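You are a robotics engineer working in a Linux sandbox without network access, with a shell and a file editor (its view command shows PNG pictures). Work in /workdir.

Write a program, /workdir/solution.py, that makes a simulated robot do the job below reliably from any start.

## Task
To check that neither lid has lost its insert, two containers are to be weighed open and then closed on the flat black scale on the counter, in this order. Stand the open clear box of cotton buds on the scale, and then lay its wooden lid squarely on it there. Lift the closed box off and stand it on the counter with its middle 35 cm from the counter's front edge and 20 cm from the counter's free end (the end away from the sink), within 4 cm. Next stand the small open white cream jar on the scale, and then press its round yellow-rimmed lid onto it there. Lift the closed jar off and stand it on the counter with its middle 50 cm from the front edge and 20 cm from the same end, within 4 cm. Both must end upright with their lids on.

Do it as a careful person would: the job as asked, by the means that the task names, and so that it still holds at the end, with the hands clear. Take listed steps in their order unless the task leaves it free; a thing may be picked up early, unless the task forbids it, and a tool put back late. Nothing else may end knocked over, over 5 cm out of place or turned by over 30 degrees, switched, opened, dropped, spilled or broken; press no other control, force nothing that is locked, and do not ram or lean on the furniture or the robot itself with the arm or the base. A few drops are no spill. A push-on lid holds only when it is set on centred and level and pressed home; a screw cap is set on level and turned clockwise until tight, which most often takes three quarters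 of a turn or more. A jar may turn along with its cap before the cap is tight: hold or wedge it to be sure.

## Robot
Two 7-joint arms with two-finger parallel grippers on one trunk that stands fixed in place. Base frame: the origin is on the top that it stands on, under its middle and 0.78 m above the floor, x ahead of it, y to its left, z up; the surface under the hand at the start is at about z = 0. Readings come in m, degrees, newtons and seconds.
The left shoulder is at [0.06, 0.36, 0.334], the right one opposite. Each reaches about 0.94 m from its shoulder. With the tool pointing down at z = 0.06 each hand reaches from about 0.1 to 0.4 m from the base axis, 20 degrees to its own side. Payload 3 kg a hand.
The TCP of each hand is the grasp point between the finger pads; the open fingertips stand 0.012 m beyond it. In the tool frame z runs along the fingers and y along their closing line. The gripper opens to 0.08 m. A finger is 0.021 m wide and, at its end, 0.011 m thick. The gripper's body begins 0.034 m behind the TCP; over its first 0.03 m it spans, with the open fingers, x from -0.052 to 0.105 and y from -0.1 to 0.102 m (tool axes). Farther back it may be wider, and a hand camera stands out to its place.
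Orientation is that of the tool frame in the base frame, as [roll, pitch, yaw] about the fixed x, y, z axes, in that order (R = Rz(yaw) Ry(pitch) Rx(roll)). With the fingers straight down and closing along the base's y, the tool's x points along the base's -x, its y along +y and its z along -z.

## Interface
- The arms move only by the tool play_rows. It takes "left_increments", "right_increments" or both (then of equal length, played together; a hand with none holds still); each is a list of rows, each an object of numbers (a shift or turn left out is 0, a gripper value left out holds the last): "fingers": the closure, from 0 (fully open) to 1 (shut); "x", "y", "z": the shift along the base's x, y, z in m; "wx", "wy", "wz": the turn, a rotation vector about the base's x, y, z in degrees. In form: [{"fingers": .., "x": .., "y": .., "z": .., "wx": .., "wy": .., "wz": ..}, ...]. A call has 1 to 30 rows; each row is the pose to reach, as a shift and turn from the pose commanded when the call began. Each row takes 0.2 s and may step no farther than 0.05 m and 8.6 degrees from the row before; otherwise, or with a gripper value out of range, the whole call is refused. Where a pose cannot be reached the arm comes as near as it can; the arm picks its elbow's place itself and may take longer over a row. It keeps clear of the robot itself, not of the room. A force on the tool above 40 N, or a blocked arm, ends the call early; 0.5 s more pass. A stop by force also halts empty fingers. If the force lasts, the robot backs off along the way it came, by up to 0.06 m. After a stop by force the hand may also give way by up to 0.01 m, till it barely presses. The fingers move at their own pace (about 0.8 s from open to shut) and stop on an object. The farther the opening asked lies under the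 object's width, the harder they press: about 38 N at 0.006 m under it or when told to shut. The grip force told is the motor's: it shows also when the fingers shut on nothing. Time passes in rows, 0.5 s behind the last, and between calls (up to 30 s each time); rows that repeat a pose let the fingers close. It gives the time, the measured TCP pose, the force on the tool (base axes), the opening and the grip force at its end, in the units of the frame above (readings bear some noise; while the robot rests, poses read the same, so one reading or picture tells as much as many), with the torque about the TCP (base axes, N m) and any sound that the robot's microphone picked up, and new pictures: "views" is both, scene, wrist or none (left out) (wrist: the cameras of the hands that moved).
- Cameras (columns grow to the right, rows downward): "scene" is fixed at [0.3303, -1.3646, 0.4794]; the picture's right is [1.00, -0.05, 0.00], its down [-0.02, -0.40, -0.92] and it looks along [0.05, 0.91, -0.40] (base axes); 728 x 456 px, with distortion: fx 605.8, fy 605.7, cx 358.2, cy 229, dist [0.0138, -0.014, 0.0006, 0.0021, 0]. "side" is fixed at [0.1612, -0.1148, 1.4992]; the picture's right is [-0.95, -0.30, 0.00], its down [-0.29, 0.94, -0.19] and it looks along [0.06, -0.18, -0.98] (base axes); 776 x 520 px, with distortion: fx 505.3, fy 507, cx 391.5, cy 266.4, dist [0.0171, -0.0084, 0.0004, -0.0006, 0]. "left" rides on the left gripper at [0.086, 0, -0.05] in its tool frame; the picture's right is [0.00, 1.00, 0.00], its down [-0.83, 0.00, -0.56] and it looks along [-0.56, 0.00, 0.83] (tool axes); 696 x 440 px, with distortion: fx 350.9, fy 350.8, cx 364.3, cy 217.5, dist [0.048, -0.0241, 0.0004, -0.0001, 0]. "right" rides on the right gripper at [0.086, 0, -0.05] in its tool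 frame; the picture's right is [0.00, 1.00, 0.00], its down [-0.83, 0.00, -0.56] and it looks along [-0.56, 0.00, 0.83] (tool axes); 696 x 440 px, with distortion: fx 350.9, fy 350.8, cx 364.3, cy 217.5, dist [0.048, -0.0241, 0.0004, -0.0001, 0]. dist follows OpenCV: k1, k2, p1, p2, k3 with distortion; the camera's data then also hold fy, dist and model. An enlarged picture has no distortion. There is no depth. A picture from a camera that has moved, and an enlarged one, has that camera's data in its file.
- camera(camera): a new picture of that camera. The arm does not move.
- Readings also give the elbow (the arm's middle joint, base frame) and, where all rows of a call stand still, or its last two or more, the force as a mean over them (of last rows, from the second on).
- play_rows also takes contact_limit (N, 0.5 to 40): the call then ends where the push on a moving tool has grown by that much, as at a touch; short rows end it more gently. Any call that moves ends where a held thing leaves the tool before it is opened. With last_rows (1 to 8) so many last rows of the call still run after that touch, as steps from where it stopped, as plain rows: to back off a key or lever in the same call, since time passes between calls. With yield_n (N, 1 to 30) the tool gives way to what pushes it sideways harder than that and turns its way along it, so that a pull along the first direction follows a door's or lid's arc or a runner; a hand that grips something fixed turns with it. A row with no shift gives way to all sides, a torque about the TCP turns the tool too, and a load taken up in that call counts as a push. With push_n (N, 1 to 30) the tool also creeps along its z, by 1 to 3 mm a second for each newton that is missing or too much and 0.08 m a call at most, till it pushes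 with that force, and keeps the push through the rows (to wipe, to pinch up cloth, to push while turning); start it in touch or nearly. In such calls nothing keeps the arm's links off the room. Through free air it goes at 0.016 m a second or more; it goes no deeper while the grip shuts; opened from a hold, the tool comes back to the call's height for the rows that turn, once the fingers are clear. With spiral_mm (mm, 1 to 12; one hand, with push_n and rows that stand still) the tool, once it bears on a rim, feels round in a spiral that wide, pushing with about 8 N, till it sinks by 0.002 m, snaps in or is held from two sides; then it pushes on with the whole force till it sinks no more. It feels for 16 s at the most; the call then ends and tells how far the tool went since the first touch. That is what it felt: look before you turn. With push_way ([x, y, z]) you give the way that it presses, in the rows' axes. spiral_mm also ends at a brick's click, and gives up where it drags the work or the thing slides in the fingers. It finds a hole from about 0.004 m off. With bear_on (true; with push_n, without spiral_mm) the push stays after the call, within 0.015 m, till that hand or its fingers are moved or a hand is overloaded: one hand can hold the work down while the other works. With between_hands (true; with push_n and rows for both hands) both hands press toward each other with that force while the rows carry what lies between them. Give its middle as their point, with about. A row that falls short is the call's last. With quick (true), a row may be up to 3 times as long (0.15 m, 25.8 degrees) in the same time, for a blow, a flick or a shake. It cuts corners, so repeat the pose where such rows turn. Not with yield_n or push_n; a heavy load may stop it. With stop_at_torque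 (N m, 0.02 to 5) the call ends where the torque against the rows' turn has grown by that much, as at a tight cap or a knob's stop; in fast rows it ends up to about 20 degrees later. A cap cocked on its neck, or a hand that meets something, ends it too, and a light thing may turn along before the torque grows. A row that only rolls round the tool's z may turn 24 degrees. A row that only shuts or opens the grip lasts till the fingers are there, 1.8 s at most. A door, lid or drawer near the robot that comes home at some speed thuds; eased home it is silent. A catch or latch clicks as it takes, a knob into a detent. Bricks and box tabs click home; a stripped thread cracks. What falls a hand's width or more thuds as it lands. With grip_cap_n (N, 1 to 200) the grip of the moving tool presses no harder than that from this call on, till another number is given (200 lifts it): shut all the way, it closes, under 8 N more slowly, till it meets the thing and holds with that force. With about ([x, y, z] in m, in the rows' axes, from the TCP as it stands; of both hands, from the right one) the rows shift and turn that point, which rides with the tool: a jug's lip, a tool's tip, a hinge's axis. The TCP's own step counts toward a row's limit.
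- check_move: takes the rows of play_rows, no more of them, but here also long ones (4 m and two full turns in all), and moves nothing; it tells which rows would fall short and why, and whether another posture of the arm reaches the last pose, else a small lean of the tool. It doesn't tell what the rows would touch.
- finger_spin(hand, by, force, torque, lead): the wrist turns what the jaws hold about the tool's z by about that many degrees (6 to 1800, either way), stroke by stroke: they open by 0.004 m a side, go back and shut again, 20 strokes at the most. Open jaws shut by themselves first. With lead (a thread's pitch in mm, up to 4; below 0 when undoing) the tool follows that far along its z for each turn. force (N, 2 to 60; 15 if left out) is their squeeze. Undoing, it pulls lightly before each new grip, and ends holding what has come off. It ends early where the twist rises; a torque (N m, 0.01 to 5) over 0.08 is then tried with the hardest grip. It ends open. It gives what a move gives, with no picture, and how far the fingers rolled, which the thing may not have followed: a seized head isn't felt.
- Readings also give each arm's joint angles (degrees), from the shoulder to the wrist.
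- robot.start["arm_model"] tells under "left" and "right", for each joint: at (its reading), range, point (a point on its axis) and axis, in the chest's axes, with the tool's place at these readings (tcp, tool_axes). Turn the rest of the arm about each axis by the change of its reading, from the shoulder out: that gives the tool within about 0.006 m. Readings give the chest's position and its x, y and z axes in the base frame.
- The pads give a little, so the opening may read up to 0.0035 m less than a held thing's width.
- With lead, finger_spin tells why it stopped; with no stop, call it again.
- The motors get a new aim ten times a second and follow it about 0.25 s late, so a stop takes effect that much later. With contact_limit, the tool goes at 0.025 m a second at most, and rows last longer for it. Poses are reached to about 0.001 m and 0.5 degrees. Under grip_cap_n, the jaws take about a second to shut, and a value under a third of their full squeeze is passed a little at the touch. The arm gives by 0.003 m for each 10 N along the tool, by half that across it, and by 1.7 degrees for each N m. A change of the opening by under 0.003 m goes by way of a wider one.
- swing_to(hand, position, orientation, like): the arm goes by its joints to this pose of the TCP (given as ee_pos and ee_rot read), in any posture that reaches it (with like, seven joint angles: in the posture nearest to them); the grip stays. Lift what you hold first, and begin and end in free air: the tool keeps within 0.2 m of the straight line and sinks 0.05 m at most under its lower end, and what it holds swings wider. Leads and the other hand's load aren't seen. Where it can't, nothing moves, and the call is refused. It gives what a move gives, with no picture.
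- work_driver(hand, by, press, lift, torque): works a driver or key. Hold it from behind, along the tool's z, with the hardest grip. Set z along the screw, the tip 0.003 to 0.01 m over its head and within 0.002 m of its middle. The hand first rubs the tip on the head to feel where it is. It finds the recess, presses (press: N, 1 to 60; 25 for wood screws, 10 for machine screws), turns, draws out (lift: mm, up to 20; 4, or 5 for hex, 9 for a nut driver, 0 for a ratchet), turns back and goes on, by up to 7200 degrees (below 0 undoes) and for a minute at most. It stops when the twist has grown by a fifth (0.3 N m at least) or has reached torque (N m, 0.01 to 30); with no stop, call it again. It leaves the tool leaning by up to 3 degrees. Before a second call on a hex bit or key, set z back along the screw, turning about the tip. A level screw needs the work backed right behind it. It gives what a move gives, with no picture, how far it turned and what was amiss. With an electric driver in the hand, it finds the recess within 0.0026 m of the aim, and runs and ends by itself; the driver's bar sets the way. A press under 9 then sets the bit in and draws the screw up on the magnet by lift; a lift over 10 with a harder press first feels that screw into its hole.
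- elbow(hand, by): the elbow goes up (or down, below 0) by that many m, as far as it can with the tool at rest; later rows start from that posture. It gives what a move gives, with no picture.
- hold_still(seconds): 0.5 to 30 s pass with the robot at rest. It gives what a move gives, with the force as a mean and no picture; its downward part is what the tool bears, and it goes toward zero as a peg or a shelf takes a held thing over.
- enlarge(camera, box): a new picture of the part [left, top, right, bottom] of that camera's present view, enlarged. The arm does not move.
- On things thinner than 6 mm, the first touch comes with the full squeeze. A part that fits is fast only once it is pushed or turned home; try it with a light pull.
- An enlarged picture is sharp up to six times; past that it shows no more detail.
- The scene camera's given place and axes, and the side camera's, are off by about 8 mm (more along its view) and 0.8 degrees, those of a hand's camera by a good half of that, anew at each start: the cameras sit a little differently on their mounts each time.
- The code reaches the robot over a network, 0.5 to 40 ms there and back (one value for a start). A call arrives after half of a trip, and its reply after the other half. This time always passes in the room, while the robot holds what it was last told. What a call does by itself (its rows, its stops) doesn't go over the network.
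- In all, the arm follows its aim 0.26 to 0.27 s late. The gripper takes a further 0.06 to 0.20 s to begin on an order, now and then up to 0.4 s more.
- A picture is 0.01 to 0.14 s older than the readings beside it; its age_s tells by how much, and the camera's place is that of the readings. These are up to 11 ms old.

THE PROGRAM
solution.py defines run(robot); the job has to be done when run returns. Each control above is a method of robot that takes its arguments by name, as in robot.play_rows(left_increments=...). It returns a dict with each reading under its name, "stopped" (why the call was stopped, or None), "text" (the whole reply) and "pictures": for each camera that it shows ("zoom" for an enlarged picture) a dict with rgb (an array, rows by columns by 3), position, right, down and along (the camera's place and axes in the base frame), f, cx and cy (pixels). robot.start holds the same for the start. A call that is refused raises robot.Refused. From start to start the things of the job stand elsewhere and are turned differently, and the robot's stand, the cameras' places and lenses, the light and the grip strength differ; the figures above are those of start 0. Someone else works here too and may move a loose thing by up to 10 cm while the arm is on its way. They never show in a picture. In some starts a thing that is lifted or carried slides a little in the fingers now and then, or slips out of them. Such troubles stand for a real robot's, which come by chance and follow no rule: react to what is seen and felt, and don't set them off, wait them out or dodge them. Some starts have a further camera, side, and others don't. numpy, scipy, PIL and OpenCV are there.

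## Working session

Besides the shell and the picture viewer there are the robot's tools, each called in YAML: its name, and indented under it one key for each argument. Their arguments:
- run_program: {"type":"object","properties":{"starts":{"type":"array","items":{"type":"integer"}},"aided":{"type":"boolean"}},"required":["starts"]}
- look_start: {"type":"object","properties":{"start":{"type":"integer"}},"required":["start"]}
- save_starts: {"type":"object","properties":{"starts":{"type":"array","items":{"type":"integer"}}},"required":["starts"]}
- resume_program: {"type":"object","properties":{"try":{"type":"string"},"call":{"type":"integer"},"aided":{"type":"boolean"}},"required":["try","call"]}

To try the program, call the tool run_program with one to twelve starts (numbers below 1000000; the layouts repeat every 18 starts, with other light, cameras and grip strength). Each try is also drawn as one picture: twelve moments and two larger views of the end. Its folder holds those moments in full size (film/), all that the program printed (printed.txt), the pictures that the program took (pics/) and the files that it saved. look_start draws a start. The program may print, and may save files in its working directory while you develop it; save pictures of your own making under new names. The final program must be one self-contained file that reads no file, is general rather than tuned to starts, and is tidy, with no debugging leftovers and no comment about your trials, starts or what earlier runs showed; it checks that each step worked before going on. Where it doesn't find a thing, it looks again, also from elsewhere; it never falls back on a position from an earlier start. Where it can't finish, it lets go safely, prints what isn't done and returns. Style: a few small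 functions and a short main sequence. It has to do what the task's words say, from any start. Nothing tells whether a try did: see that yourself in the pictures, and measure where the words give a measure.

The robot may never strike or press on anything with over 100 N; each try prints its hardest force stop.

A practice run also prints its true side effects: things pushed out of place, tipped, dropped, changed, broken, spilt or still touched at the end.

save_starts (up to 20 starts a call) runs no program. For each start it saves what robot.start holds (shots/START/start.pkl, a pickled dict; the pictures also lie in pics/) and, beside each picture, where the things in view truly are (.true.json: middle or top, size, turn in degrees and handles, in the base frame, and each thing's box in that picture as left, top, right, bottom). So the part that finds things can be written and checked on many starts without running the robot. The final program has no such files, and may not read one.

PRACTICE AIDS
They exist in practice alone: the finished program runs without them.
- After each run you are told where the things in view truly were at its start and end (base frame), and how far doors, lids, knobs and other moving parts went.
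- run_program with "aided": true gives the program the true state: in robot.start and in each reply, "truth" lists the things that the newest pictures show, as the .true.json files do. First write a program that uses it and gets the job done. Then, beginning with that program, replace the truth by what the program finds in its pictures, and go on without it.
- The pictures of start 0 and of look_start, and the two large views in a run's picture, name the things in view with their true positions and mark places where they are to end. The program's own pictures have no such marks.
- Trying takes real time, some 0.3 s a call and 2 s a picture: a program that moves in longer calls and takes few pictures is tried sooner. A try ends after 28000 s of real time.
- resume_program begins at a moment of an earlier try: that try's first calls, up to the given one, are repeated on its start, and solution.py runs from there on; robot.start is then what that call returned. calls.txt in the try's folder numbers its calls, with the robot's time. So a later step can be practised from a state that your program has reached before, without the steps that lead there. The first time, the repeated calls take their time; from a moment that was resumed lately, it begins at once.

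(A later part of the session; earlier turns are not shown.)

```bash
cd /workdir; ls; cat main.py
```

```text
data.py
geo.py
lay.py
lib0.py
main.py
mont.py
per.py
pics
runs
shim.py
shots
solution.py
start0
summ.py
sv.py
t1.py
t2.py
t3.py
t4.py
t5.py
t6.py
t7.py
t8.py
t9.py
v
vf.py
"""Weigh a box of cotton buds and a cream jar, open and closed, and stand them at their places.

A hand's pose is [x, y, z, heading, lean]: its camera looks along the heading, and a positive lean
points the fingers that way. A thing's place is [x, y, height of its underside, yaw].
Lengths are in m and angles in degrees.
"""
import warnings
from collections import namedtuple
from itertools import islice, product

import cv2
import numpy as np
from scipy import ndimage, spatial
from scipy.spatial.transform import Rotation

# A level outline: half length, half width (None for a circle) and height above the underside.
Ring = namedtuple("Ring", "a b z")
# body: the thing's size; mark: the patch that it is known by; least: the match that counts as found.
Kind = namedtuple("Kind", "body mark least")
KINDS = {
    "scale": Kind(Ring(0.15, 0.15, 0.024), Ring(0.15, 0.15, 0.024), 0.55),
    "box": Kind(Ring(0.045, 0.035, 0.04), Ring(0.036, 0.03, 0.006), 0.55),
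    "wooden lid": Kind(Ring(0.046, 0.036, 0.011), Ring(0.046, 0.036, 0.011), 0.55),
    "jar": Kind(Ring(0.032, None, 0.049), Ring(0.031, None, 0.047), 0.35),
    "yellow lid": Kind(Ring(0.036, None, 0.01), Ring(0.036, None, 0.01), 0.33),
}
OUTLINES = {
    "box": [Ring(0.0443, 0.0344, 0.002), Ring(0.0443, 0.0344, 0.04)],
    "wooden lid": [Ring(0.0453, 0.0353, 0.0043), Ring(0.0453, 0.0353, 0.011)],
    "cream": [Ring(0.031, None, 0.049)],
    "jar": [Ring(0.032, None, 0.004), Ring(0.032, None, 0.049)],
    "yellow lid": [Ring(0.036, None, 0.0), Ring(0.036, None, 0.008), Ring(0.034, None, 0.01)],
}
# The TCP lies this far above the underside and ahead of the middle; gap is the width that is held.
Grip = namedtuple("Grip", "z ahead leans gap")
GRIPS = {
    "box": Grip(0.022, 0, (0, 15, -15), 0.0695),
    "wooden lid": Grip(0.016, 0, (0,), 0.071),
    "jar": Grip(0.036, 0, (0, 15, -15, -25, -35, -45), 0.063),
    "yellow lid": Grip(0.0145, 0, (0,), 0.071),
}
# seat: the shut lid's underside above the container's; press: the force that sets it home;
# grip: on the closed container; goal: distances from the counter's front edge and free end.
Pair = namedtuple("Pair", "container lid seat press grip goal")
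PAIRS = (
    # The loose wooden lid overhangs, so the closed box is taken by its end, from under the lid.
    Pair("box", "wooden lid", 0.0357, 4, Grip(0.0185, 0.0405, (-50,), 0.0695), (0.35, 0.20)),
    Pair("jar", "yellow lid", 0.044, 12, Grip(0.046, 0, (0, 15, -15), 0.071), (0.50, 0.20)),
)
SCALE_TOP = KINDS["scale"].body.z
CRUISE = 0.30
CELL = 0.005
UP = np.array([0, 0, 1.0, 0, 0])
ROW, COLUMN = np.mgrid[:440, :696]
FINGERS = (ROW > 290) & (abs(COLUMN - 364) > 90) & (abs(COLUMN - 364) < 1.3 * ROW - 160)


class Trouble(Exception):
    """A step did not go as planned."""


# ---------------------------------------------------------------- seeing

def grid(x0, x1, y0, y1, step, z):
    return np.stack(np.meshgrid(np.arange(x0, x1, step), np.arange(y0, y1, step), [z],
                                indexing="ij"), -1)[:, :, 0]


def ramp(value, zero, one):
    return np.clip((value - zero) / (one - zero), 0, 1)


def blur(image, sigma):
    return cv2.GaussianBlur(np.ascontiguousarray(image), (0, 0), sigma)


def depth_in(ring, x, y, yaw):
    """How far points, given from the ring's middle, lie inside it."""
    if ring.b is None:
        return ring.a - np.hypot(x, y)
    turned = (x + 1j * y) * np.exp(-1j * np.radians(yaw))
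    return np.minimum(ring.a - abs(turned.real), ring.b - abs(turned.imag))


class Picture:
    """A hand camera's picture, with the counter's colour scaled to 1."""

    def __init__(self, data, white, shift):
        self.rgb = data["rgb"].astype(np.float32) / white
        self.axes = np.array([data["right"], data["down"], data["along"]])
        self.place = data["position"] + shift @ self.axes
        self.f, self.centre, self.dist = data["f"], np.array([data["cx"], data["cy"]]), data["dist"]

    def project(self, points):
        seen = (points - self.place) @ self.axes.T
        xy = seen[..., :2] / np.maximum(seen[..., 2:], 1e-3)
        r2 = np.minimum((xy ** 2).sum(-1, keepdims=True), 2.5)
        return xy * (1 + self.dist[0] * r2 + self.dist[1] * r2 ** 2) * self.f + self.centre

    def sample(self, pixels, hide=FINGERS):
        rgb = np.where(hide[..., None], np.float32("nan"), self.rgb)
        return cv2.remap(rgb, pixels.astype(np.float32), None, cv2.INTER_LINEAR, borderValue=(np.nan,) * 3)

    def plan_view(self, points):
        return self.sample(self.project(points))


def counter_colour(shots):
    pixels = np.concatenate([shot["rgb"][:280:4, ::4].reshape(-1, 3) for shot in shots])
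    grey = pixels.mean(1)
    return np.median(pixels[grey >= np.median(grey)], 0).astype(np.float32)


def mount_shift(shots):
    """How far the camera sits from its given place, from where it sees the open, dark fingertips."""
    light = np.max([blur(shot["rgb"].max(2), 0.8) for shot in shots], 0)
    dark = FINGERS & (light < np.percentile(light[300:, 100:600], [4, 50]) @ [0.45, 0.55])
    labels, count = ndimage.label(ndimage.binary_opening(dark, iterations=2))
    if count < 2:
        raise Trouble("the fingertips are not seen")
    boxes = ndimage.find_objects(labels)
    left, right = sorted((boxes[i] for i in np.argsort(np.bincount(labels.ravel())[1:])[-2:]),
                         key=lambda box: box[1].start)
    corners = np.array([[left[1].stop, left[0].start], [right[1].start, right[0].start]]) - 0.5
    xy = (corners - [shots[0]["cx"], shots[0]["cy"]]) / shots[0]["f"]
    xy /= 1 + shots[0]["dist"][0] * (xy ** 2).sum(1, keepdims=True)
    return np.array([0, 0.034, 0.103]) - np.append(xy.mean(0), 1) * 0.08 / (xy[1, 0] - xy[0, 0])


def likeness(name, view):
    """How much each pixel of a plan view looks like the named thing, from 0 to about 1.

    The box is known by the stripes of its buds; there the number is complex, at twice their yaw.
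    """
    if name == "box":
        grey = view.mean(-1)
        slope = np.dot(np.stack(np.gradient(blur(grey, 0.5) - blur(grey, 1.3)), -1), [1, 1j])
        stripes = (slope / (abs(slope) + 0.006)) ** 2
        return -stripes / 0.6
    r, g, b = np.moveaxis(blur(view, 0.6), -1, 0) + 0.02
    warm, red = (r - b) / r, (r - g) / r
    hue = red / np.maximum(warm, 0.1)
    return {"scale": ramp(g, 0.55, 0.35),
            "wooden lid": ramp(warm, 0.2, 0.45) * ramp(hue, 0.24, 0.32),
            "yellow lid": ramp(warm, 0.25, 0.6) * ramp(hue, 0.4, 0.32),
            "jar": ramp(warm - 3 * abs(red - warm / 3), 0.01, 0.08) * ramp(warm, 0.4, 0.3) * ramp(g, 0.3, 0.5)}[name]


def match(name, pictures, area, z):
    """Score and place of the best match for a thing whose underside is at z."""
    mark, step, band = KINDS[name].mark, {"scale": 0.004, "box": 0.0015}.get(name, 0.002), 0.012
    points = grid(*area, step, z + mark.z)
    cue = np.nanmean([likeness(name, picture.plan_view(points)) for picture in pictures], 0)
    reach = int((np.hypot(mark.a, mark.b or 0) + 2 * band) / step)
    x, y = np.mgrid[-reach:reach + 1, -reach:reach + 1] * step
    found = []
    for yaw in range(-90, 90, 6) if mark.b and mark.b != mark.a else [0]:
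        depth = depth_in(mark, x, y, yaw)
        inside = (depth > 0) & (depth < (0.011 if name == "yellow lid" else 1))
        around = (depth > -band) & ~inside
        turned = cue * np.exp(-2j * np.radians(yaw) * (name == "box"))
        score = cv2.filter2D(np.nan_to_num(turned.real).astype(np.float32), -1, inside / inside.sum() - around / around.sum())
        found.append((score.max(), np.array([*points.reshape(-1, 3)[score.argmax(), :2], z, yaw])))
    return max(found, key=lambda item: item[0])


def detect(name, pictures, area, heights):
    score, place = max((match(name, pictures, area, z) for z in heights), key=lambda item: item[0])
    return place if score > KINDS[name].least else None


def outline_points(rings):
    circle = np.exp(2j * np.pi * np.arange(48) / 48)
    return np.array([(p.real, p.imag, ring.z) for ring in rings for p in (
        ring.a * circle if ring.b is None else np.array([1, 1, -1, -1]) * ring.a + np.array([1j, -1j, 1j, -1j]) * ring.b)])


def contrast(outline, rgb, on_scale):
    """A measure of colour that is higher inside the named outline than around it."""
    r, g, b = np.moveaxis(rgb, -1, 0)
    if outline == "box":
        return np.minimum(g, 0.4) if on_scale else 6 * (g - r) - g
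    return g if outline == "jar" else r - b


def fit(picture, outline, place, free_z=False):
    """Refine a place so that the thing's outline lies on the picture's edges; also the share that does."""
    rings = OUTLINES[outline]
    points = outline_points(rings)
    slack = np.array([0.001, 0.001, 0.001 * free_z, 1.0 * bool(rings[0].b)])
    offsets = np.arange(-30, 30.1, 0.25)

    def hull(change):
        x, y, z, yaw = place + change * slack
        return spatial.ConvexHull(picture.project(Rotation.from_euler("z", yaw, True).apply(points) + [x, y, z]))

    def outside(change, pixels):
        sides = hull(change).equations
        return pixels @ sides[:, :2].T + sides[:, 2]

    for span in (7, 2, 1, 0.5):
        around = hull(np.zeros(4))
        corners = around.points[np.append(around.vertices, around.vertices[0])]
        along = np.append(0, np.cumsum(np.linalg.norm(np.diff(corners, axis=0), axis=1)))
        spots = np.stack([np.interp(np.linspace(0, along[-1], 160), along, c) for c in corners.T], -1)
        outward = around.equations[outside(np.zeros(4), spots).argmax(1), :2]
        rgb = picture.sample(spots[:, None] + offsets[:, None] * outward[:, None], hide=ROW < 0)
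        profiles = contrast(outline, rgb, place[2] > SCALE_TOP / 2)
        drop = np.nan_to_num(-ndimage.gaussian_filter(profiles, (1, 5), order=(0, 1), mode="nearest"))
        edge = np.sqrt(drop.clip(0))
        motion = np.array([-outside(change, spots).max(1) for change in np.eye(4)])
        changes = np.array(list(product(*(np.linspace(-span, span, 11) if s else [0] for s in slack))))
        index = np.round((changes @ motion - offsets[0]) * 4).astype(int).clip(0, len(offsets) - 1)
        best = edge[np.arange(len(spots)), index].sum(1).argmax()
        place = place + changes[best] * slack
    close = drop[:, abs(offsets) < 5]
    return place, np.mean((abs(close.argmax(1) - close.shape[1] // 2) < 7) & (close.max(1) > 0))


def counter_corner(pictures, scale):
    """x of the counter's front edge and y of its free end: the long lines that all views agree on."""
    points = grid(scale[0] - 0.6, scale[0] + 0.35, scale[1] - 0.8, scale[1] + 0.8, 0.003, 0)
    slopes = np.abs([np.gradient(blur(picture.plan_view(points).mean(-1), 1.5)) for picture in pictures])
    across, along = np.nan_to_num(np.nanmean(slopes, 0))
    x, y = points[:, 0, 0], points[0, :, 1]
    fronts = np.median(across[:, abs(y - scale[1]) < 0.45], 1) * (x < scale[0] - 0.17)
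    front = x[fronts.argmax()]
    ends = np.percentile(along[x > front], 35, 0) * (abs(y - scale[1]) > 0.17)
    if min(fronts.max(), ends.max()) < 0.004:
        raise Trouble("the counter's edges are not seen")
    return front, y[ends.argmax()]


def stereo_points(one, other, points):
    """Points above the counter, from two pictures that were taken side by side."""
    one, other = sorted((one, other), key=lambda picture: picture.place[1])
    a, b = (picture.plan_view(points).mean(-1) * 160 for picture in (one, other))
    matcher = cv2.StereoSGBM_create(-4, 64, 5, 200, 1600, 1, 31, 12, 60, 2)
    shift = matcher.compute(*(np.nan_to_num(view).clip(0, 255).astype(np.uint8) for view in (a, b))) / 16
    row, column = np.nonzero((shift > 3) & (abs(cv2.Sobel(blur(a, 1), -1, 1, 0)) > 16))
    shift = shift[row, column]
    alike = abs(a[row, column] - blur(b, 0.8)[row, np.round(column - shift).astype(int)]) < 25
    shift = shift * (points[0, 1, 1] - points[0, 0, 1])
    rise = shift / (shift + other.place[1] - one.place[1])
    return (points[row, column] + (one.place - points[row, column]) * rise[:, None])[alike]


def height_map(strips, cells):
    """How high things stand on each cell, where two pairs of pictures agree; the back wall is filled in."""
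    x, y = cells[:, 0, 0], cells[0, :, 1]
    points = grid(x[0], x[-1] + 0.3, y[0] - 0.3, y[-1] + 0.3, 0.0022, 0)
    clouds = [stereo_points(*pair, points) for strip in strips for pair in zip(strip, strip[1:])]
    # Close to the trunk, what stands high is the moving arm itself.
    clouds = [cloud[(cloud[:, 0] > 0.2) | (cloud[:, 2] < 0.12)] for cloud in clouds]
    bins = [np.append(x, x[-1] + CELL) - CELL / 2, np.append(y, y[-1] + CELL) - CELL / 2, np.arange(0, 0.25, 0.01)]
    hits = [np.histogramdd(cloud, bins)[0] > 0 for cloud in clouds]
    solid = np.any(hits, 0) & (sum(ndimage.maximum_filter(hit, 3).astype(int) for hit in hits) >= 2)
    labels, _ = ndimage.label(ndimage.binary_dilation(solid))
    solid &= np.bincount(labels[solid], minlength=labels.max() + 1)[labels] >= 12
    heights = (solid * (bins[2][1:] * 1.1 + 0.005)).max(2)
    votes = sum(hit[:, :, 2:].sum((1, 2)) for hit in hits)
    farthest = np.nonzero(votes > 0.3 * votes.max())[0][-1]
    heights[np.argmax(votes * (x > x[farthest] - 0.03)):] = 1
    return heights


# ---------------------------------------------------------------- moving

def rotation(poses):
    poses = np.asarray(poses, float)
    return Rotation.from_euler("yz", np.stack([180 - poses[..., 4], poses[..., 3]], -1), True)


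def dense(path, step=0.04):
    """The poses along a path after its first, in steps that one row may take."""
    legs = []
    for a, b in zip(path, path[1:]):
        count = max(np.linalg.norm((b - a)[:3]) / step, np.linalg.norm((b - a)[3:]) / 7, 1)
        legs.append(np.linspace(a, b, int(np.ceil(count)) + 1)[1:])
    return np.concatenate(legs)


def at_height(pose, z):
    return pose + (z - pose[2]) * UP


def ahead(pose, distance):
    return pose + distance * np.array([np.cos(np.radians(pose[3])), np.sin(np.radians(pose[3])), 0, 0, 0])


def hover(pose):
    """The pose from which the hand looks at, enters and leaves a grasp."""
    return pose + 0.025 * UP - 0.05 * np.append(rotation(pose).apply([0, 0, 1]), [0, 0])


def block(*spans):
    return np.array(list(product(*(np.linspace(a, b, int((b - a) / 0.025) + 2) for a, b in spans))))


HAND = np.concatenate([
    block((-0.011, 0.011), (0.04, 0.052), (-0.034, 0.012)),
    block((-0.011, 0.011), (-0.052, -0.04), (-0.034, 0.012)),
    block((-0.032, 0.032), (-0.102, 0.102), (-0.1, -0.034)),
    block((-0.052, 0.105), (-0.04, 0.04), (-0.09, -0.034)),
    block((-0.048, 0.048), (-0.048, 0.048), (-0.25, -0.11)),
])


class Arm:
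    def __init__(self, robot, name):
        self.robot, self.name, self.side = robot, name, 1 if name == "left" else -1
< truncated lines 339-539 >
...     area = (self.corner[0], wall, scale[1] - 0.5, scale[1] + 0.7)
        self.places["scale"] = match("scale", pictures, area, 0)[1]
        for pair in PAIRS:
            for name, seats in ((pair.container, [0]), (pair.lid, [0, pair.seat])):
                place = self.places[name] = detect(name, pictures, area, [seat + SCALE_TOP / 2 for seat in seats])
                if place is not None:
                    near = (place[0] - 0.09, place[0] + 0.09, place[1] - 0.09, place[1] + 0.09)
                    self.places[name] = detect(name, pictures, near, [seat + self.support(place) for seat in seats])
        for name, place in self.places.items():
            if place is not None:
                body = KINDS[name].body
                self.heights[self.covers(body, place, 0.02) & (self.heights < place[2] + body.z + 0.04)] = 0
        self.stale = False

    def covers(self, body, place, margin=0):
        return depth_in(body, self.cells[..., 0] - place[0], self.cells[..., 1] - place[1], place[3]) > -margin

    def room(self, *skip):
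        """A function that gives the level distance from points to whatever stands higher than they."""
        heights = self.heights.copy()
        standing = [(KINDS[name].body, place) for name, place in self.places.items()
                    if place is not None and name not in skip]
        standing += [(Ring(0.065, None, 0.4), np.append(arm.shoulder[:2], [0, 0])) for arm in self.arms]
        for body, place in standing:
            heights = np.maximum(heights, self.covers(body, place) * (place[2] + body.z))
        layers = np.array([cv2.distanceTransform(np.uint8(heights <= z + 0.001), cv2.DIST_L2, 5)
                           for z in np.arange(0, 0.42, CELL)]).transpose(1, 2, 0) * CELL

        def distance(points):
            index = ((points - self.cells[0, 0]) / CELL + [0.5, 0.5, 0.2]).astype(int).clip(0, np.subtract(layers.shape, 1))
            return layers[index[..., 0], index[..., 1], index[..., 2]]
        return distance

    def options(self, room, body, grip, source, target, lid=False):
        """Cost, arm, grasp and end poses of the ways to move a thing, the most promising first."""
        found = []
        for arm in [arm for arm in self.arms if arm.shift is not None]:
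            ends = [viewpoint(end) if lid else end for end in grasps(arm, body, grip, target)]
            ends = [(arm.strain(room, [end] if lid else [hover(end), end]), end) for end in ends]
            for grasp in grasps(arm, body, grip, source):
                price = arm.strain(room, [hover(grasp), grasp]) + abs(grasp[4]) / 30
                fitting = sorted(((cost + abs(end[3] - grasp[3]) / 180, end) for cost, end in ends
                                  if end[4] == grasp[4] and cost + price < np.inf), key=lambda item: item[0])
                if fitting:
                    found.append((price + fitting[0][0], arm, grasp, [end for _, end in fitting[:5:2]]))
        return sorted(found, key=lambda item: item[0])

    def plan(self, room, body, grip, source, target, lid=False):
        """An arm, its way to the grasp and its way on with the thing, all within its reach; or None."""
        for _, arm, grasp, ends in islice(self.options(room, body, grip, source, target, lid), 60):
            ways = [way for way in approaches(arm, room, hover(grasp))]
            way = next((way for way in ways if arm.reaches([*way[1:], grasp])), None)
            if way is None:
                continue
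            for carry in carries(arm, room, grasp, ends, load_points(body, grip, grasp[4]), source[2]):
                if arm.reaches([*way[1:], grasp, *carry]):
                    return arm, way[1:], grasp, carry
        return None

    def park(self, arm):
        """Take an empty hand home by a free way."""
        room = self.room(*KINDS)
        ways = [way[-2::-1] for way in approaches(arm, room, arm.pose)]
        arm.go(*next((way for way in ways if arm.reaches(way)), arm.over(arm.home)))
        turn = rotation(arm.home).as_euler("xyz", True)
        arm.note(self.robot.swing_to(hand=arm.name, position=arm.home[:3].tolist(), orientation=turn.tolist(),
                                     like=arm.posture), 0)

    def spot(self, picture, name, guess):
        """Find a thing close up, near where it is expected, and note its place."""
        area = (guess[0] - 0.15, guess[0] + 0.15, guess[1] - 0.15, guess[1] + 0.15)
        place = detect(name, [picture], area, [guess[2]])
        if place is None:
            raise Trouble(f"the {name} is not where it was expected")
        on_scale = self.support(place) > 0
        outline = "cream" if name == "jar" and not on_scale else name
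        place, share = fit(picture, outline, place, free_z="lid" in name)
        if share < 0.3:
            raise Trouble(f"the {name} is not seen clearly")
        for level in self.support(place) + np.array([0] + [pair.seat for pair in PAIRS if pair.lid == name]):
            if 0 < abs(place[2] - level) < 0.006:
                place = fit(picture, outline, np.array([*place[:2], level, place[3]]))[0]
        self.places[name] = place
        return place

    def pick(self, arm, way, grasp, name, body, grip, drop=0):
        """Look at a thing from close by and take it; False if it lies otherwise than was planned for."""
        before = self.places[name]
        place = self.spot(arm.picture(*way), name, before)
        fresh = min(grasps(arm, body, grip._replace(leans=[grasp[4]]), place - [0, 0, drop, 0]),
                    key=lambda pose: abs(pose[3] - grasp[3]))
        if np.linalg.norm((fresh - grasp)[:2]) > 0.02 or abs(fresh[3] - grasp[3]) > 12 or abs(fresh[2] - grasp[2]) > 0.008:
            return False
        arm.go(hover(fresh), (hover(fresh) + fresh) / 2 + 0.01 * UP)
        if arm.touch(fresh):
            raise Trouble(f"a finger met something beside the {name}")
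        arm.go(fresh)
        arm.grip(1)
        arm.origin = arm.pose
        if abs(arm.gap - grip.gap) > 0.004:
            raise Trouble(f"the {name} is not in the fingers")
        return True

    def set_down(self, arm, pose):
        if not arm.touch(pose - 0.008 * UP) or arm.gap < 0.05:
            raise Trouble("the load did not meet its stand")
        arm.grip(0)

    def stand_on_scale(self, pair):
        name, body, grip = pair.container, KINDS[pair.container].body, GRIPS[pair.container]
        room, target = self.room(name), self.places["scale"] + [0, 0, SCALE_TOP, 0]
        if body.b:
            # Turn it so that it can be taken off easily once it is closed.
            def later(yaw):
                ways = self.options(room, body, pair.grip, np.append(target[:3], yaw), self.goal(pair))
                return ways[0][0] if ways else 99
            target[3] = min(range(-90, 90, 15), key=later)
        plan = self.plan(room, body, grip, self.places[name], target)
        if plan is None:
            raise Trouble(f"no hand can bring the {name} to the scale")
        arm, way, grasp, carry = plan
        if self.pick(arm, way, grasp, name, body, grip):
            arm.go(*carry[:-1], step=0.03)
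            self.set_down(arm, carry[-1])
            self.spot(arm.picture(hover(arm.pose)), name, target)

    def drag(self, name):
        """Slide a flat thing, under the shut fingertips, to where a hand has room to take it."""
        place, body, room = self.places[name], KINDS[name].body, self.room(name)
        arms = [arm for arm in self.arms if arm.shift is not None]

        def worth(shift):
            rim = outline_points([body._replace(z=0.003)])
            rim = Rotation.from_euler("z", place[3], True).apply(np.concatenate([rim, (rim + np.roll(rim, 1, 0)) / 2]))
            if min(room(rim + (place + shift * part)[:3]).min() for part in (0.5, 1)) < 0.01:
                return np.inf
            return 10 * np.linalg.norm(shift) + min(arm.strain(room, [hover(grasp), grasp]) for arm in arms
                                                    for grasp in grasps(arm, body, GRIPS[name], place + shift))

        shifts = [length * np.array([np.cos(angle), np.sin(angle), 0, 0])
                  for length in (0.04, 0.06, 0.08, 0.1) for angle in np.radians(range(0, 360, 20))]
        for shift in cheapest(shifts, worth, 1):
            slide = np.append(shift, 0)
            top = Grip(body.z + 0.013, 0, (0, 15), 0)
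            presses = [(arm, pose + 0.01 * slide / np.linalg.norm(slide))
                       for arm in arms for pose in grasps(arm, body._replace(b=None), top, place)]
            for arm, press in cheapest(presses, lambda c: c[0].strain(room, [hover(c[1]), c[1], c[1] + slide]), 10):
                for way in approaches(arm, room, hover(press)):
                    if arm.reaches([*way[1:], press, press + slide]):
                        moved = self.spot(arm.picture(*way[1:]), name, place) - place
                        if np.linalg.norm(moved[:3]) > 0.02:
                            return
                        press[:2] += moved[:2]
                        arm.grip(1)
                        arm.go(press + 0.012 * UP)
                        if not arm.touch(press - 0.006 * UP):
                            raise Trouble(f"the {name} was not under the fingers")
                        arm.play(dense([arm.pose, arm.pose + slide], 0.006), push_n=4)
                        arm.go(hover(press + slide))
                        arm.grip(0)
                        self.spot(arm.picture(arm.pose), name, place + shift)
                        return
        raise Trouble(f"no hand can take the {name}")

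    def put_lid_on(self, pair):
        body, grip, container = KINDS[pair.lid].body, GRIPS[pair.lid], self.places[pair.container]
        room = self.room(pair.lid, pair.container if self.covered(pair) else None)
        plan = self.plan(room, body, grip, self.places[pair.lid], container + [0, 0, pair.seat, 0], True)
        if plan is None:
            return self.drag(pair.lid)
        arm, way, grasp, carry = plan
        if not self.covered(pair):
            # Measure the container with the camera and heading that will bring the lid, so that errors cancel.
            look = np.array([*container[:2], container[2] + 0.1, *carry[-1][3:]])
            container = self.spot(arm.picture(*arm.over(look), look), pair.container, container)
            if np.linalg.norm(container[:2] - look[:2]) > 0.02:
                return
            way = [*arm.over(way[-2]), *way[-2:]]
        if not self.pick(arm, way, grasp, pair.lid, body, grip):
            return
        above_lid = arm.pose[2] - self.places[pair.lid][2]
        picture = arm.picture(*carry)
        held = np.array([*arm.pose[:2], arm.pose[2] - above_lid, arm.pose[3]])
        slid = fit(picture, pair.lid, held, True)[0]
        held = slid if abs(slid[2] - held[2]) > 0.002 else fit(picture, pair.lid, held)[0]
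        if np.linalg.norm((self.spot(picture, pair.container, container) - container)[:2]) > 0.008:
            container = self.places[pair.container]
        turn = (container[3] - held[3] + 90) % 180 - 90 if body.b else 0
        offset = Rotation.from_euler("z", turn, True).apply(arm.pose[:3] - held[:3])
        self.seat(arm, pair, np.array([*(container[:3] + offset + [0, 0, pair.seat]), arm.pose[3] + turn, 0]))
        arm.grip(0)
        self.shut.add(pair.container)
        self.spot(arm.picture(hover(arm.pose)), pair.lid, container + [0, 0, pair.seat, 0])

    def seat(self, arm, pair, seated):
        """Press the held lid on, shifting it a little until it sinks to its seat."""
        for along in (0, 0.002, -0.002, 0.004, -0.004):
            above = ahead(seated, along) + 0.012 * UP
            arm.go(at_height(arm.pose, max(above[2], arm.pose[2] - 0.08)), above, step=0.03)
            arm.go(above)
            if arm.touch(above - 0.02 * UP, pair.press) and abs(arm.pose[2] - seated[2]) < 0.002:
                return
        raise Trouble(f"the {pair.lid} does not go on")

    def set_aside(self, pair):
        lid, goal = self.places[pair.lid], self.goal(pair)
        body = KINDS[pair.lid].body._replace(z=pair.seat + KINDS[pair.lid].body.z)
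        self.places[pair.container] = None
        plan = self.plan(self.room(pair.lid), body, pair.grip, lid - [0, 0, pair.seat, 0], goal)
        if plan is None:
            raise Trouble(f"no hand can bring the closed {pair.container} to its place")
        arm, way, grasp, carry = plan
        if self.pick(arm, way, grasp, pair.lid, body, pair.grip, pair.seat):
            arm.go(*carry[:-1], step=0.03)
            self.set_down(arm, carry[-1])
            self.spot(arm.picture(hover(arm.pose)), pair.lid, goal + [0, 0, pair.seat, 0])

    def next_step(self, pair):
        lid = self.places[pair.lid]
        if self.closed(pair):
            return self.set_aside(pair)
        self.shut.discard(pair.container)
        if self.covered(pair):
            self.places[pair.container] = np.array([*lid[:2], self.support(lid), lid[3]])
        container = self.places[pair.container]
        if container is None or lid is None:
            raise Trouble(f"the {pair.container} or its lid is not found")
        if abs(container - self.places["scale"])[:2].max() > 0.06 and not self.covered(pair):
            self.stand_on_scale(pair)
        else:
            self.put_lid_on(pair)

    def clear_hands(self):
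        """Put back whatever is still held, and take the hands home."""
        for arm in self.arms:
            if 0.02 < arm.gap < 0.078:
                if np.linalg.norm((arm.pose - arm.origin)[:2]) > 0.01:
                    top = at_height(arm.pose, max(arm.pose[2], arm.origin[2]) + 0.03)
                    arm.go(top, *arm.arc(top, at_height(arm.origin, top[2])))
                arm.touch(arm.origin - 0.003 * UP)
                arm.grip(0)
            if np.linalg.norm((arm.pose - arm.home)[:3]) > 0.02:
                if arm.pose[2] < 0.1:
                    arm.go(hover(arm.pose))
                arm.grip(0)
                self.park(arm)


def viewpoint(seated):
    """From here a hand that holds a lid also sees the container that it belongs on."""
    return ahead(seated, 0.025) + 0.14 * UP


def run(robot):
    warnings.simplefilter("ignore")
    job = Job(robot)
    for arm in job.arms:
        arm.go(arm.pose + [-0.04, 0, 0.42 - arm.pose[2], 0, 0])
    for arm in sorted(job.arms, key=lambda arm: -arm.side * arm.pose[1]):
        arm.go(arm.home)
        arm.posture = list(arm.reply[arm.name + "_joint angles"])
    for _ in range(20):
        try:
            if job.stale:
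                job.survey()
            todo = [pair for pair in PAIRS if not job.done(pair)]
            if not todo:
                print("Both containers are weighed, closed and at their places.")
                return
            job.next_step(todo[0])
        except Trouble as trouble:
            print(trouble)
            job.stale = True
        job.clear_hands()
```

```bash
cd /workdir; cat shim.py; ls runs | tail -8; ls runs/010_start23
```

```text
# ================= development shim
import pickle as _pk, time as _time, traceback as _tb
np.set_printoptions(precision=4, suppress=True, linewidth=200)
_N = {'cotton bud box': 'box', 'cotton bud box lid': 'wooden lid', 'body butter jar': 'jar', 'bathroom scale': 'scale'}
_S = dict(truth={}, n=0, calls=0, checks=0, t=0, log=None, k=0)
def _log(*a):
    print(f"[{_S['calls']}|{_S['t']:.0f}s]", *a, file=_S['log'], flush=True)
class _Robot:
    def __init__(s, r): s._r = r; s.start = r.start; s.Refused = r.Refused
    def __getattr__(s, n):
        f = getattr(s._r, n)
        def call(**k):
            r = f(**k); _S['calls'] += 1; _S['t'] = r.get('t', _S['t'])
            if n == 'check_move':
                _S['checks'] += 1
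                if 'short' in r['text']: print('      check:', r['text'][:230].replace('\n', ' '), file=_S['log'])
            else:
                extra = [l for l in r['text'].split('\n') if l and not l.startswith(('left_', 'right_', 't:', 'chest', 'left joints', 'right joints')) and 'png' not in l]
                if r.get('stopped') or extra or 'contact_limit' in k or 'push_n' in k:
                    h = 'left' if 'left_increments' in k or k.get('hand') == 'left' else 'right'
                    _log('  ', n, h, r[h + '_ee_pos'], 'F', r[h + '_contact_force'], 'gap', r[h + '_finger_gap'], (r.get('stopped') or '')[:70], [e[:120] for e in extra if not (r.get('stopped') and r['stopped'][:20] in e)])
            if r.get('truth') is not None and r.get('pictures'):
                _S['fresh'] = set()
                for t in r['truth']:
                    m = 'yellow lid' if t['name'] == 'lid' and t['size'][0] > 0.05 else _N.get(t['name'])
                    if m: _S['truth'][m] = t; _S['fresh'].add(m)
            return r
        return call
_fit = fit
def fit(picture, outline, place, free_z=False):
    out = _fit(picture, outline, place, free_z)
    name = {'buds': 'box', 'cream': 'jar'}.get(outline, outline); t = _S['truth'].get(name) if name in _S.get('fresh', ()) else None
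    e = ''
    if t:
        true = np.array([*t['centre'][:2], t['foot_top_z'][0], t['yaw']]); d = out[0] - true
        e = f"err {(d[:3]*1e3).round(1)} yaw {(d[3]+90)%180-90:.1f} tilt {t['tilt']}"
    _S['n'] += 1
    p = Picture.__new__(Picture); p.__dict__.update(picture.__dict__); p.rgb = p.rgb.astype(np.float16)
    _pk.dump(dict(pic=p.__dict__, outline=outline, guess=place, out=out, truth=t, free=free_z), open(f"fit{_S['n']:02d}.pkl", 'wb'))
    _log('  fit', _S['n'], outline, out[0], f'share {out[1]:.2f}', e)
    return out
_detect = detect
def detect(name, pictures, area, heights):
    score, place = max((match(name, pictures, area, z) for z in heights), key=lambda item: item[0])
    if len(pictures) == 1 or score < KINDS[name].least + 0.15: _log('  detect', name, len(pictures), f'{score:.2f}', place)
    return place if score > KINDS[name].least else None
def _wrap(cls, name, after=None):
    f = getattr(cls, name)
    def g(self, *a, **k):
        if after is None: _log(name, getattr(a[0], 'container', a[0]) if a else '')
        r = f(self, *a, **k)
        if after: after(self, a, r)
        return r
    setattr(cls, name, g)
for _n in ('stand_on_scale', 'put_lid_on', 'set_aside', 'drag'): _wrap(Job, _n)
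_wrap(Job, 'plan', lambda s, a, p: _log('  plan', _S['checks'], p and (p[0].name, p[2], 'via', (p[1][-2] - p[1][-1])[:2], 'lift', round(float(p[3][0][2] - p[2][2]), 3), (p[3][1] - p[3][0])[:2], 'end', p[3][-1])))
def _sv(s, a, r):
    _log('survey', np.round(s.corner, 3), 'wall', round(s.cells[(s.heights == 1).all(1).argmax(), 0, 0], 3), {k[:3]: v if v is None else v.round(3).tolist() for k, v in s.places.items()}, [None if x.shift is None else (x.shift * 1e3).round(1).tolist() for x in s.arms])
    _S['k'] += 1; np.save(f"heights{_S['k']}.npy", s.heights.astype(np.float16))
_wrap(Job, 'survey', _sv)
_wrap(Arm, 'grip', lambda s, a, r: _log('  grip', s.name, a[0], s.gap, s.reply[s.name + '_finger_force'], s.pose))
_init = Trouble.__init__
def _tr(s, m):
    _log('TROUBLE', m); _init(s, m); _S['tr'] = _S.get('tr', 0) + 1
    if _S['tr'] > _MAXT: raise RuntimeError('too many troubles')
_MAXT = 1
Trouble.__init__ = _tr
_run = run
def run(robot):
    _S['log'] = open('log.txt', 'w')
    try: _run(_Robot(robot))
    except Exception: _log('CRASH', _tb.format_exc()); print('CRASH', _tb.format_exc()[-100:])
    _log('end')
008_start35
009_start23
009_start36
009_start37
010_start23
010_start36
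010_start37
010_start39
calls.txt
film
film.png
fit01.pkl
fit02.pkl
fit03.pkl
fit04.pkl
fit05.pkl
fit06.pkl
fit07.pkl
fit08.pkl
fit09.pkl
fit10.pkl
fit11.pkl
heights1.npy
heights2.npy
log.txt
pics
printed.txt
solution.py
```

```bash
cd /workdir; sed -n 335,545p main.py
```

```text
    def play(self, poses, **options):
        self.note(self.robot.play_rows(**self.rows(poses), **options), self.pose[3] / 2 + poses[-1][3] / 2)
        return self.reply["stopped"]

    def go(self, *path, step=0.04, **options):
        poses = dense([self.pose, *path, path[-1], path[-1]], step)
        parts = np.array_split(poses, -(-len(poses) // 30))
        for part in parts:
            stopped = self.play(part, **(options if part is parts[-1] else {}))
            if stopped or np.linalg.norm((self.pose - part[-1])[:3]) > 0.02:
                raise Trouble(f"the {self.name} hand did not arrive: {stopped or 'out of reach'}")

    def touch(self, pose, force=4):
        """Go slowly toward a pose; tells whether something stopped the hand, twice at the same place."""
        for _ in range(4):
            start = self.pose
            if not self.play(dense([start, pose], 0.005)[-30:], contact_limit=force):
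                return False
            if np.linalg.norm((self.pose - start)[:3]) < 0.001:
                break
        return True

    def grip(self, closure):
        self.note(self.robot.play_rows(**{self.name + "_increments": [{"fingers": closure}] * 2}), self.pose[3])

    def shoot(self, *path):
        self.go(*path, views="wrist")
        return self.reply["pictures"][self.name]

    def picture(self, *path):
        return Picture(self.shoot(*path), self.white, self.shift)

    def azimuth(self, points):
        return np.degrees(np.arctan2(points[..., 1] - self.shoulder[1], points[..., 0] - self.shoulder[0]))

    def arc(self, a, b):
        """Poses after a, up to b, that keep their distance from the shoulder rather than cut past it."""
        poses = np.linspace(a, b, 5)
        radius = np.linspace(*(np.linalg.norm(p[:2] - self.shoulder[:2]) for p in (a, b)), 5)
        angle = np.radians(np.linspace(self.azimuth(a), self.azimuth(b), 5))
        poses[:, :2] = self.shoulder[:2] + radius[:, None] * np.stack([np.cos(angle), np.sin(angle)], -1)
        return list(poses[1:])

    def over(self, pose):
        """The way from here to above a pose, at a height that clears everything on the counter."""
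        start = at_height(self.pose, max(self.pose[2], CRUISE))
        return [start, *self.arc(start, at_height(pose, max(pose[2], CRUISE)))]

    def strain(self, room, path, load=None):
        """How near a path comes to things and to the arm's limits; infinite if it is not fit to try."""
        poses = dense([path[0], *path], 0.025)
        axes = rotation(poses).as_matrix()
        along = axes[:, :, 2]
        flange = poses[:, :3] - 0.207 * along
        out = np.cross(along, np.cross(flange - self.shoulder, along))
        wrist = flange - 0.088 * out / np.linalg.norm(out, axis=1, keepdims=True)
        span = np.linalg.norm(wrist - self.shoulder, axis=1)
        twist = abs(self.side * (poses[:, 3] - self.azimuth(flange)) + 45).max()
        if span.min() < 0.215 or span.max() > 0.695 or twist > 150:
            return np.inf
        body = HAND if load is None else np.concatenate([HAND, load])
        clear = min(room(poses[:, None, :3] + body @ axes.transpose(0, 2, 1)).min(),
                    room(wrist - [0, 0, 0.04]).min() - 0.05)
        if clear < 0.009:
            return np.inf
        return 0.03 / min(clear, 0.05) + (abs(span - 0.45).max() / 0.25) ** 4 + (twist / 150) ** 4


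def cheapest(options, cost, count=None):
    """The options of finite cost, the cheapest first."""
    rated = sorted(((cost(option), option) for option in options), key=lambda item: item[0])
    return [option for price, option in rated if price < np.inf][:count]


def grasps(arm, body, grip, place):
    """All poses of a hand that hold a thing at this place; one of free yaw (NaN) may lie any way."""
    free = body.b is None or np.isnan(place[3])
    headings = np.arange(-270, 270, 15) if free else place[3] % 180 + np.arange(-360, 360, 180)
    return [ahead(np.array([*place[:2], place[2] + grip.z, heading, lean]), grip.ahead)
            for heading in headings for lean in grip.leans]


def load_points(body, grip, lean):
    """The held thing's corners in the tool's axes."""
    points = outline_points([body._replace(z=0), body])[::1 if body.b else 4]
    return rotation([0, 0, 0, 0, lean]).inv().apply(points - [grip.ahead, 0, grip.z])


def vias(pose):
    """The pose itself, and poses that lead out sideways from a tight spot beside the trunk."""
    return [pose + [dx, dy, 0, 0, 0] for dx, dy in ((0, 0), (0.1, 0), (0.2, 0), (0.15, 0.06), (0.15, -0.06))]


def approaches(arm, room, pose):
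    """Paths from the hand's home to a pose, the easiest first."""
    paths = [[arm.home, *arm.arc(arm.home, at_height(via, CRUISE)), via, pose] for via in vias(pose)]
    return cheapest(paths, lambda path: arm.strain(room, path) + 2 * np.linalg.norm(path[-1] - path[-2]), 3)


def carries(arm, room, grasp, ends, load, underside):
    """Paths that lift a thing and bring it over one of the end poses, as low and as direct as can be."""
    def path(end, via, lift):
        top = at_height(grasp, grasp[2] + lift)
        via = at_height(via, top[2])
        return [top, via, *arm.arc(via, at_height(end, max(top[2], end[2] + 0.015))), end]

    lifts = [max(height - underside, 0.02) for height in (0.042, 0.075, 0.13)]
    paths = [path(*choice) for choice in product(ends, vias(grasp), lifts)]
    return cheapest(paths, lambda p: arm.strain(room, p[:-1], load) + 12 * (p[0][2] - grasp[2])
                    + 3 * np.linalg.norm(p[1] - p[0]) + abs(p[-1][3] - grasp[3]) / 180, 4)


# ---------------------------------------------------------------- the job

class Job:
    def __init__(self, robot):
        self.robot = robot
        self.arms = [Arm(robot, "left"), Arm(robot, "right")]
        self.places = {}
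        self.shut = set()
        self.stale = True

    def support(self, place):
        return SCALE_TOP * (abs(place - self.places["scale"])[:2].max() < KINDS["scale"].body.a)

    def covered(self, pair):
        lid = self.places[pair.lid]
        return lid is not None and lid[2] - self.support(lid) > pair.seat - 0.01

    def closed(self, pair):
        return pair.container in self.shut and self.covered(pair)

    def goal(self, pair):
        front, end = self.corner
        return np.array([front + pair.goal[0], end + pair.goal[1] * np.sign(self.places["scale"][1] - end), 0, np.nan])

    def done(self, pair):
        return self.closed(pair) and np.linalg.norm((self.places[pair.lid] - self.goal(pair))[:2]) < 0.02

    def find_scale(self):
        pictures = []
        for inward in (0, 0.24):
            for arm in self.arms:
                shot = arm.shoot(arm.home - [0, inward * arm.side, 0, 0, 0])
                pictures.append(Picture(shot, counter_colour([shot]), np.zeros(3)))
                arm.go(arm.home)
            self.places["scale"] = detect("scale", pictures, (-0.1, 0.8, -1.1, 1.1), [0])
            if self.places["scale"] is not None:
                return
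        raise Trouble("the scale is not found")

    def sweep(self, arm, offset):
        """Two strips of pictures over the arm's share of the counter around the scale."""
        stops = [y for y in self.places["scale"][1] + offset + np.arange(-0.36, 0.49, 0.12)
                 if -0.1 < y * arm.side < 0.86]
        if len(stops) < 3:
            return []
        strips = [[arm.shoot(np.array([x, y, 0.46, 0, lean])) for y in order]
                  for x, lean, order in ((0.36, -45, stops), (0.46, -10, stops[::-1]))]
        arm.go(arm.home)
        if arm.shift is None:
            arm.white, arm.shift = counter_colour(sum(strips, [])), mount_shift(sum(strips, []))
        return [[Picture(shot, arm.white, arm.shift) for shot in strip] for strip in strips]

    def survey(self, offset=0):
        """Find the scale, the counter's edges, the things of the job and what stands in the way."""
        self.find_scale()
        strips = [strip for arm in self.arms for strip in self.sweep(arm, offset)]
        self.read_survey(strips)

    def read_survey(self, strips):
        pictures, scale = sum(strips, []), self.places["scale"]
        self.corner = counter_corner(pictures, scale)
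        self.cells = grid(-0.2, 0.85, scale[1] - 0.7, scale[1] + 0.9, CELL, 0)
        self.heights = height_map(strips, self.cells)
        wall = self.cells[(self.heights == 1).all(1).argmax(), 0, 0]
        area = (self.corner[0], wall, scale[1] - 0.5, scale[1] + 0.7)
        self.places["scale"] = match("scale", pictures, area, 0)[1]
        for pair in PAIRS:
            for name, seats in ((pair.container, [0]), (pair.lid, [0, pair.seat])):
                place = self.places[name] = detect(name, pictures, area, [seat + SCALE_TOP / 2 for seat in seats])
                if place is not None:
                    near = (place[0] - 0.09, place[0] + 0.09, place[1] - 0.09, place[1] + 0.09)
                    self.places[name] = detect(name, pictures, near, [seat + self.support(place) for seat in seats])
        for name, place in self.places.items():
            if place is not None:
                body = KINDS[name].body
                self.heights[self.covers(body, place, 0.02) & (self.heights < place[2] + body.z + 0.04)] = 0
        self.stale = False

    def covers(self, body, place, margin=0):
        return depth_in(body, self.cells[..., 0] - place[0], self.cells[..., 1] - place[1], place[3]) > -margin

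    def room(self, *skip):
        """A function that gives the level distance from points to whatever stands higher than they."""
        heights = self.heights.copy()
        standing = [(KINDS[name].body, place) for name, place in self.places.items()
                    if place is not None and name not in skip]
        standing += [(Ring(0.065, None, 0.4), np.append(arm.shoulder[:2], [0, 0])) for arm in self.arms]
        for body, place in standing:
            heights = np.maximum(heights, self.covers(body, place) * (place[2] + body.z))
        layers = np.array([cv2.distanceTransform(np.uint8(heights <= z + 0.001), cv2.DIST_L2, 5)
                           for z in np.arange(0, 0.42, CELL)]).transpose(1, 2, 0) * CELL

        def distance(points):
            index = ((points - self.cells[0, 0]) / CELL + [0.5, 0.5, 0.2]).astype(int).clip(0, np.subtract(layers.shape, 1))
            return layers[index[..., 0], index[..., 1], index[..., 2]]
        return distance

    def options(self, room, body, grip, source, target, lid=False):
```

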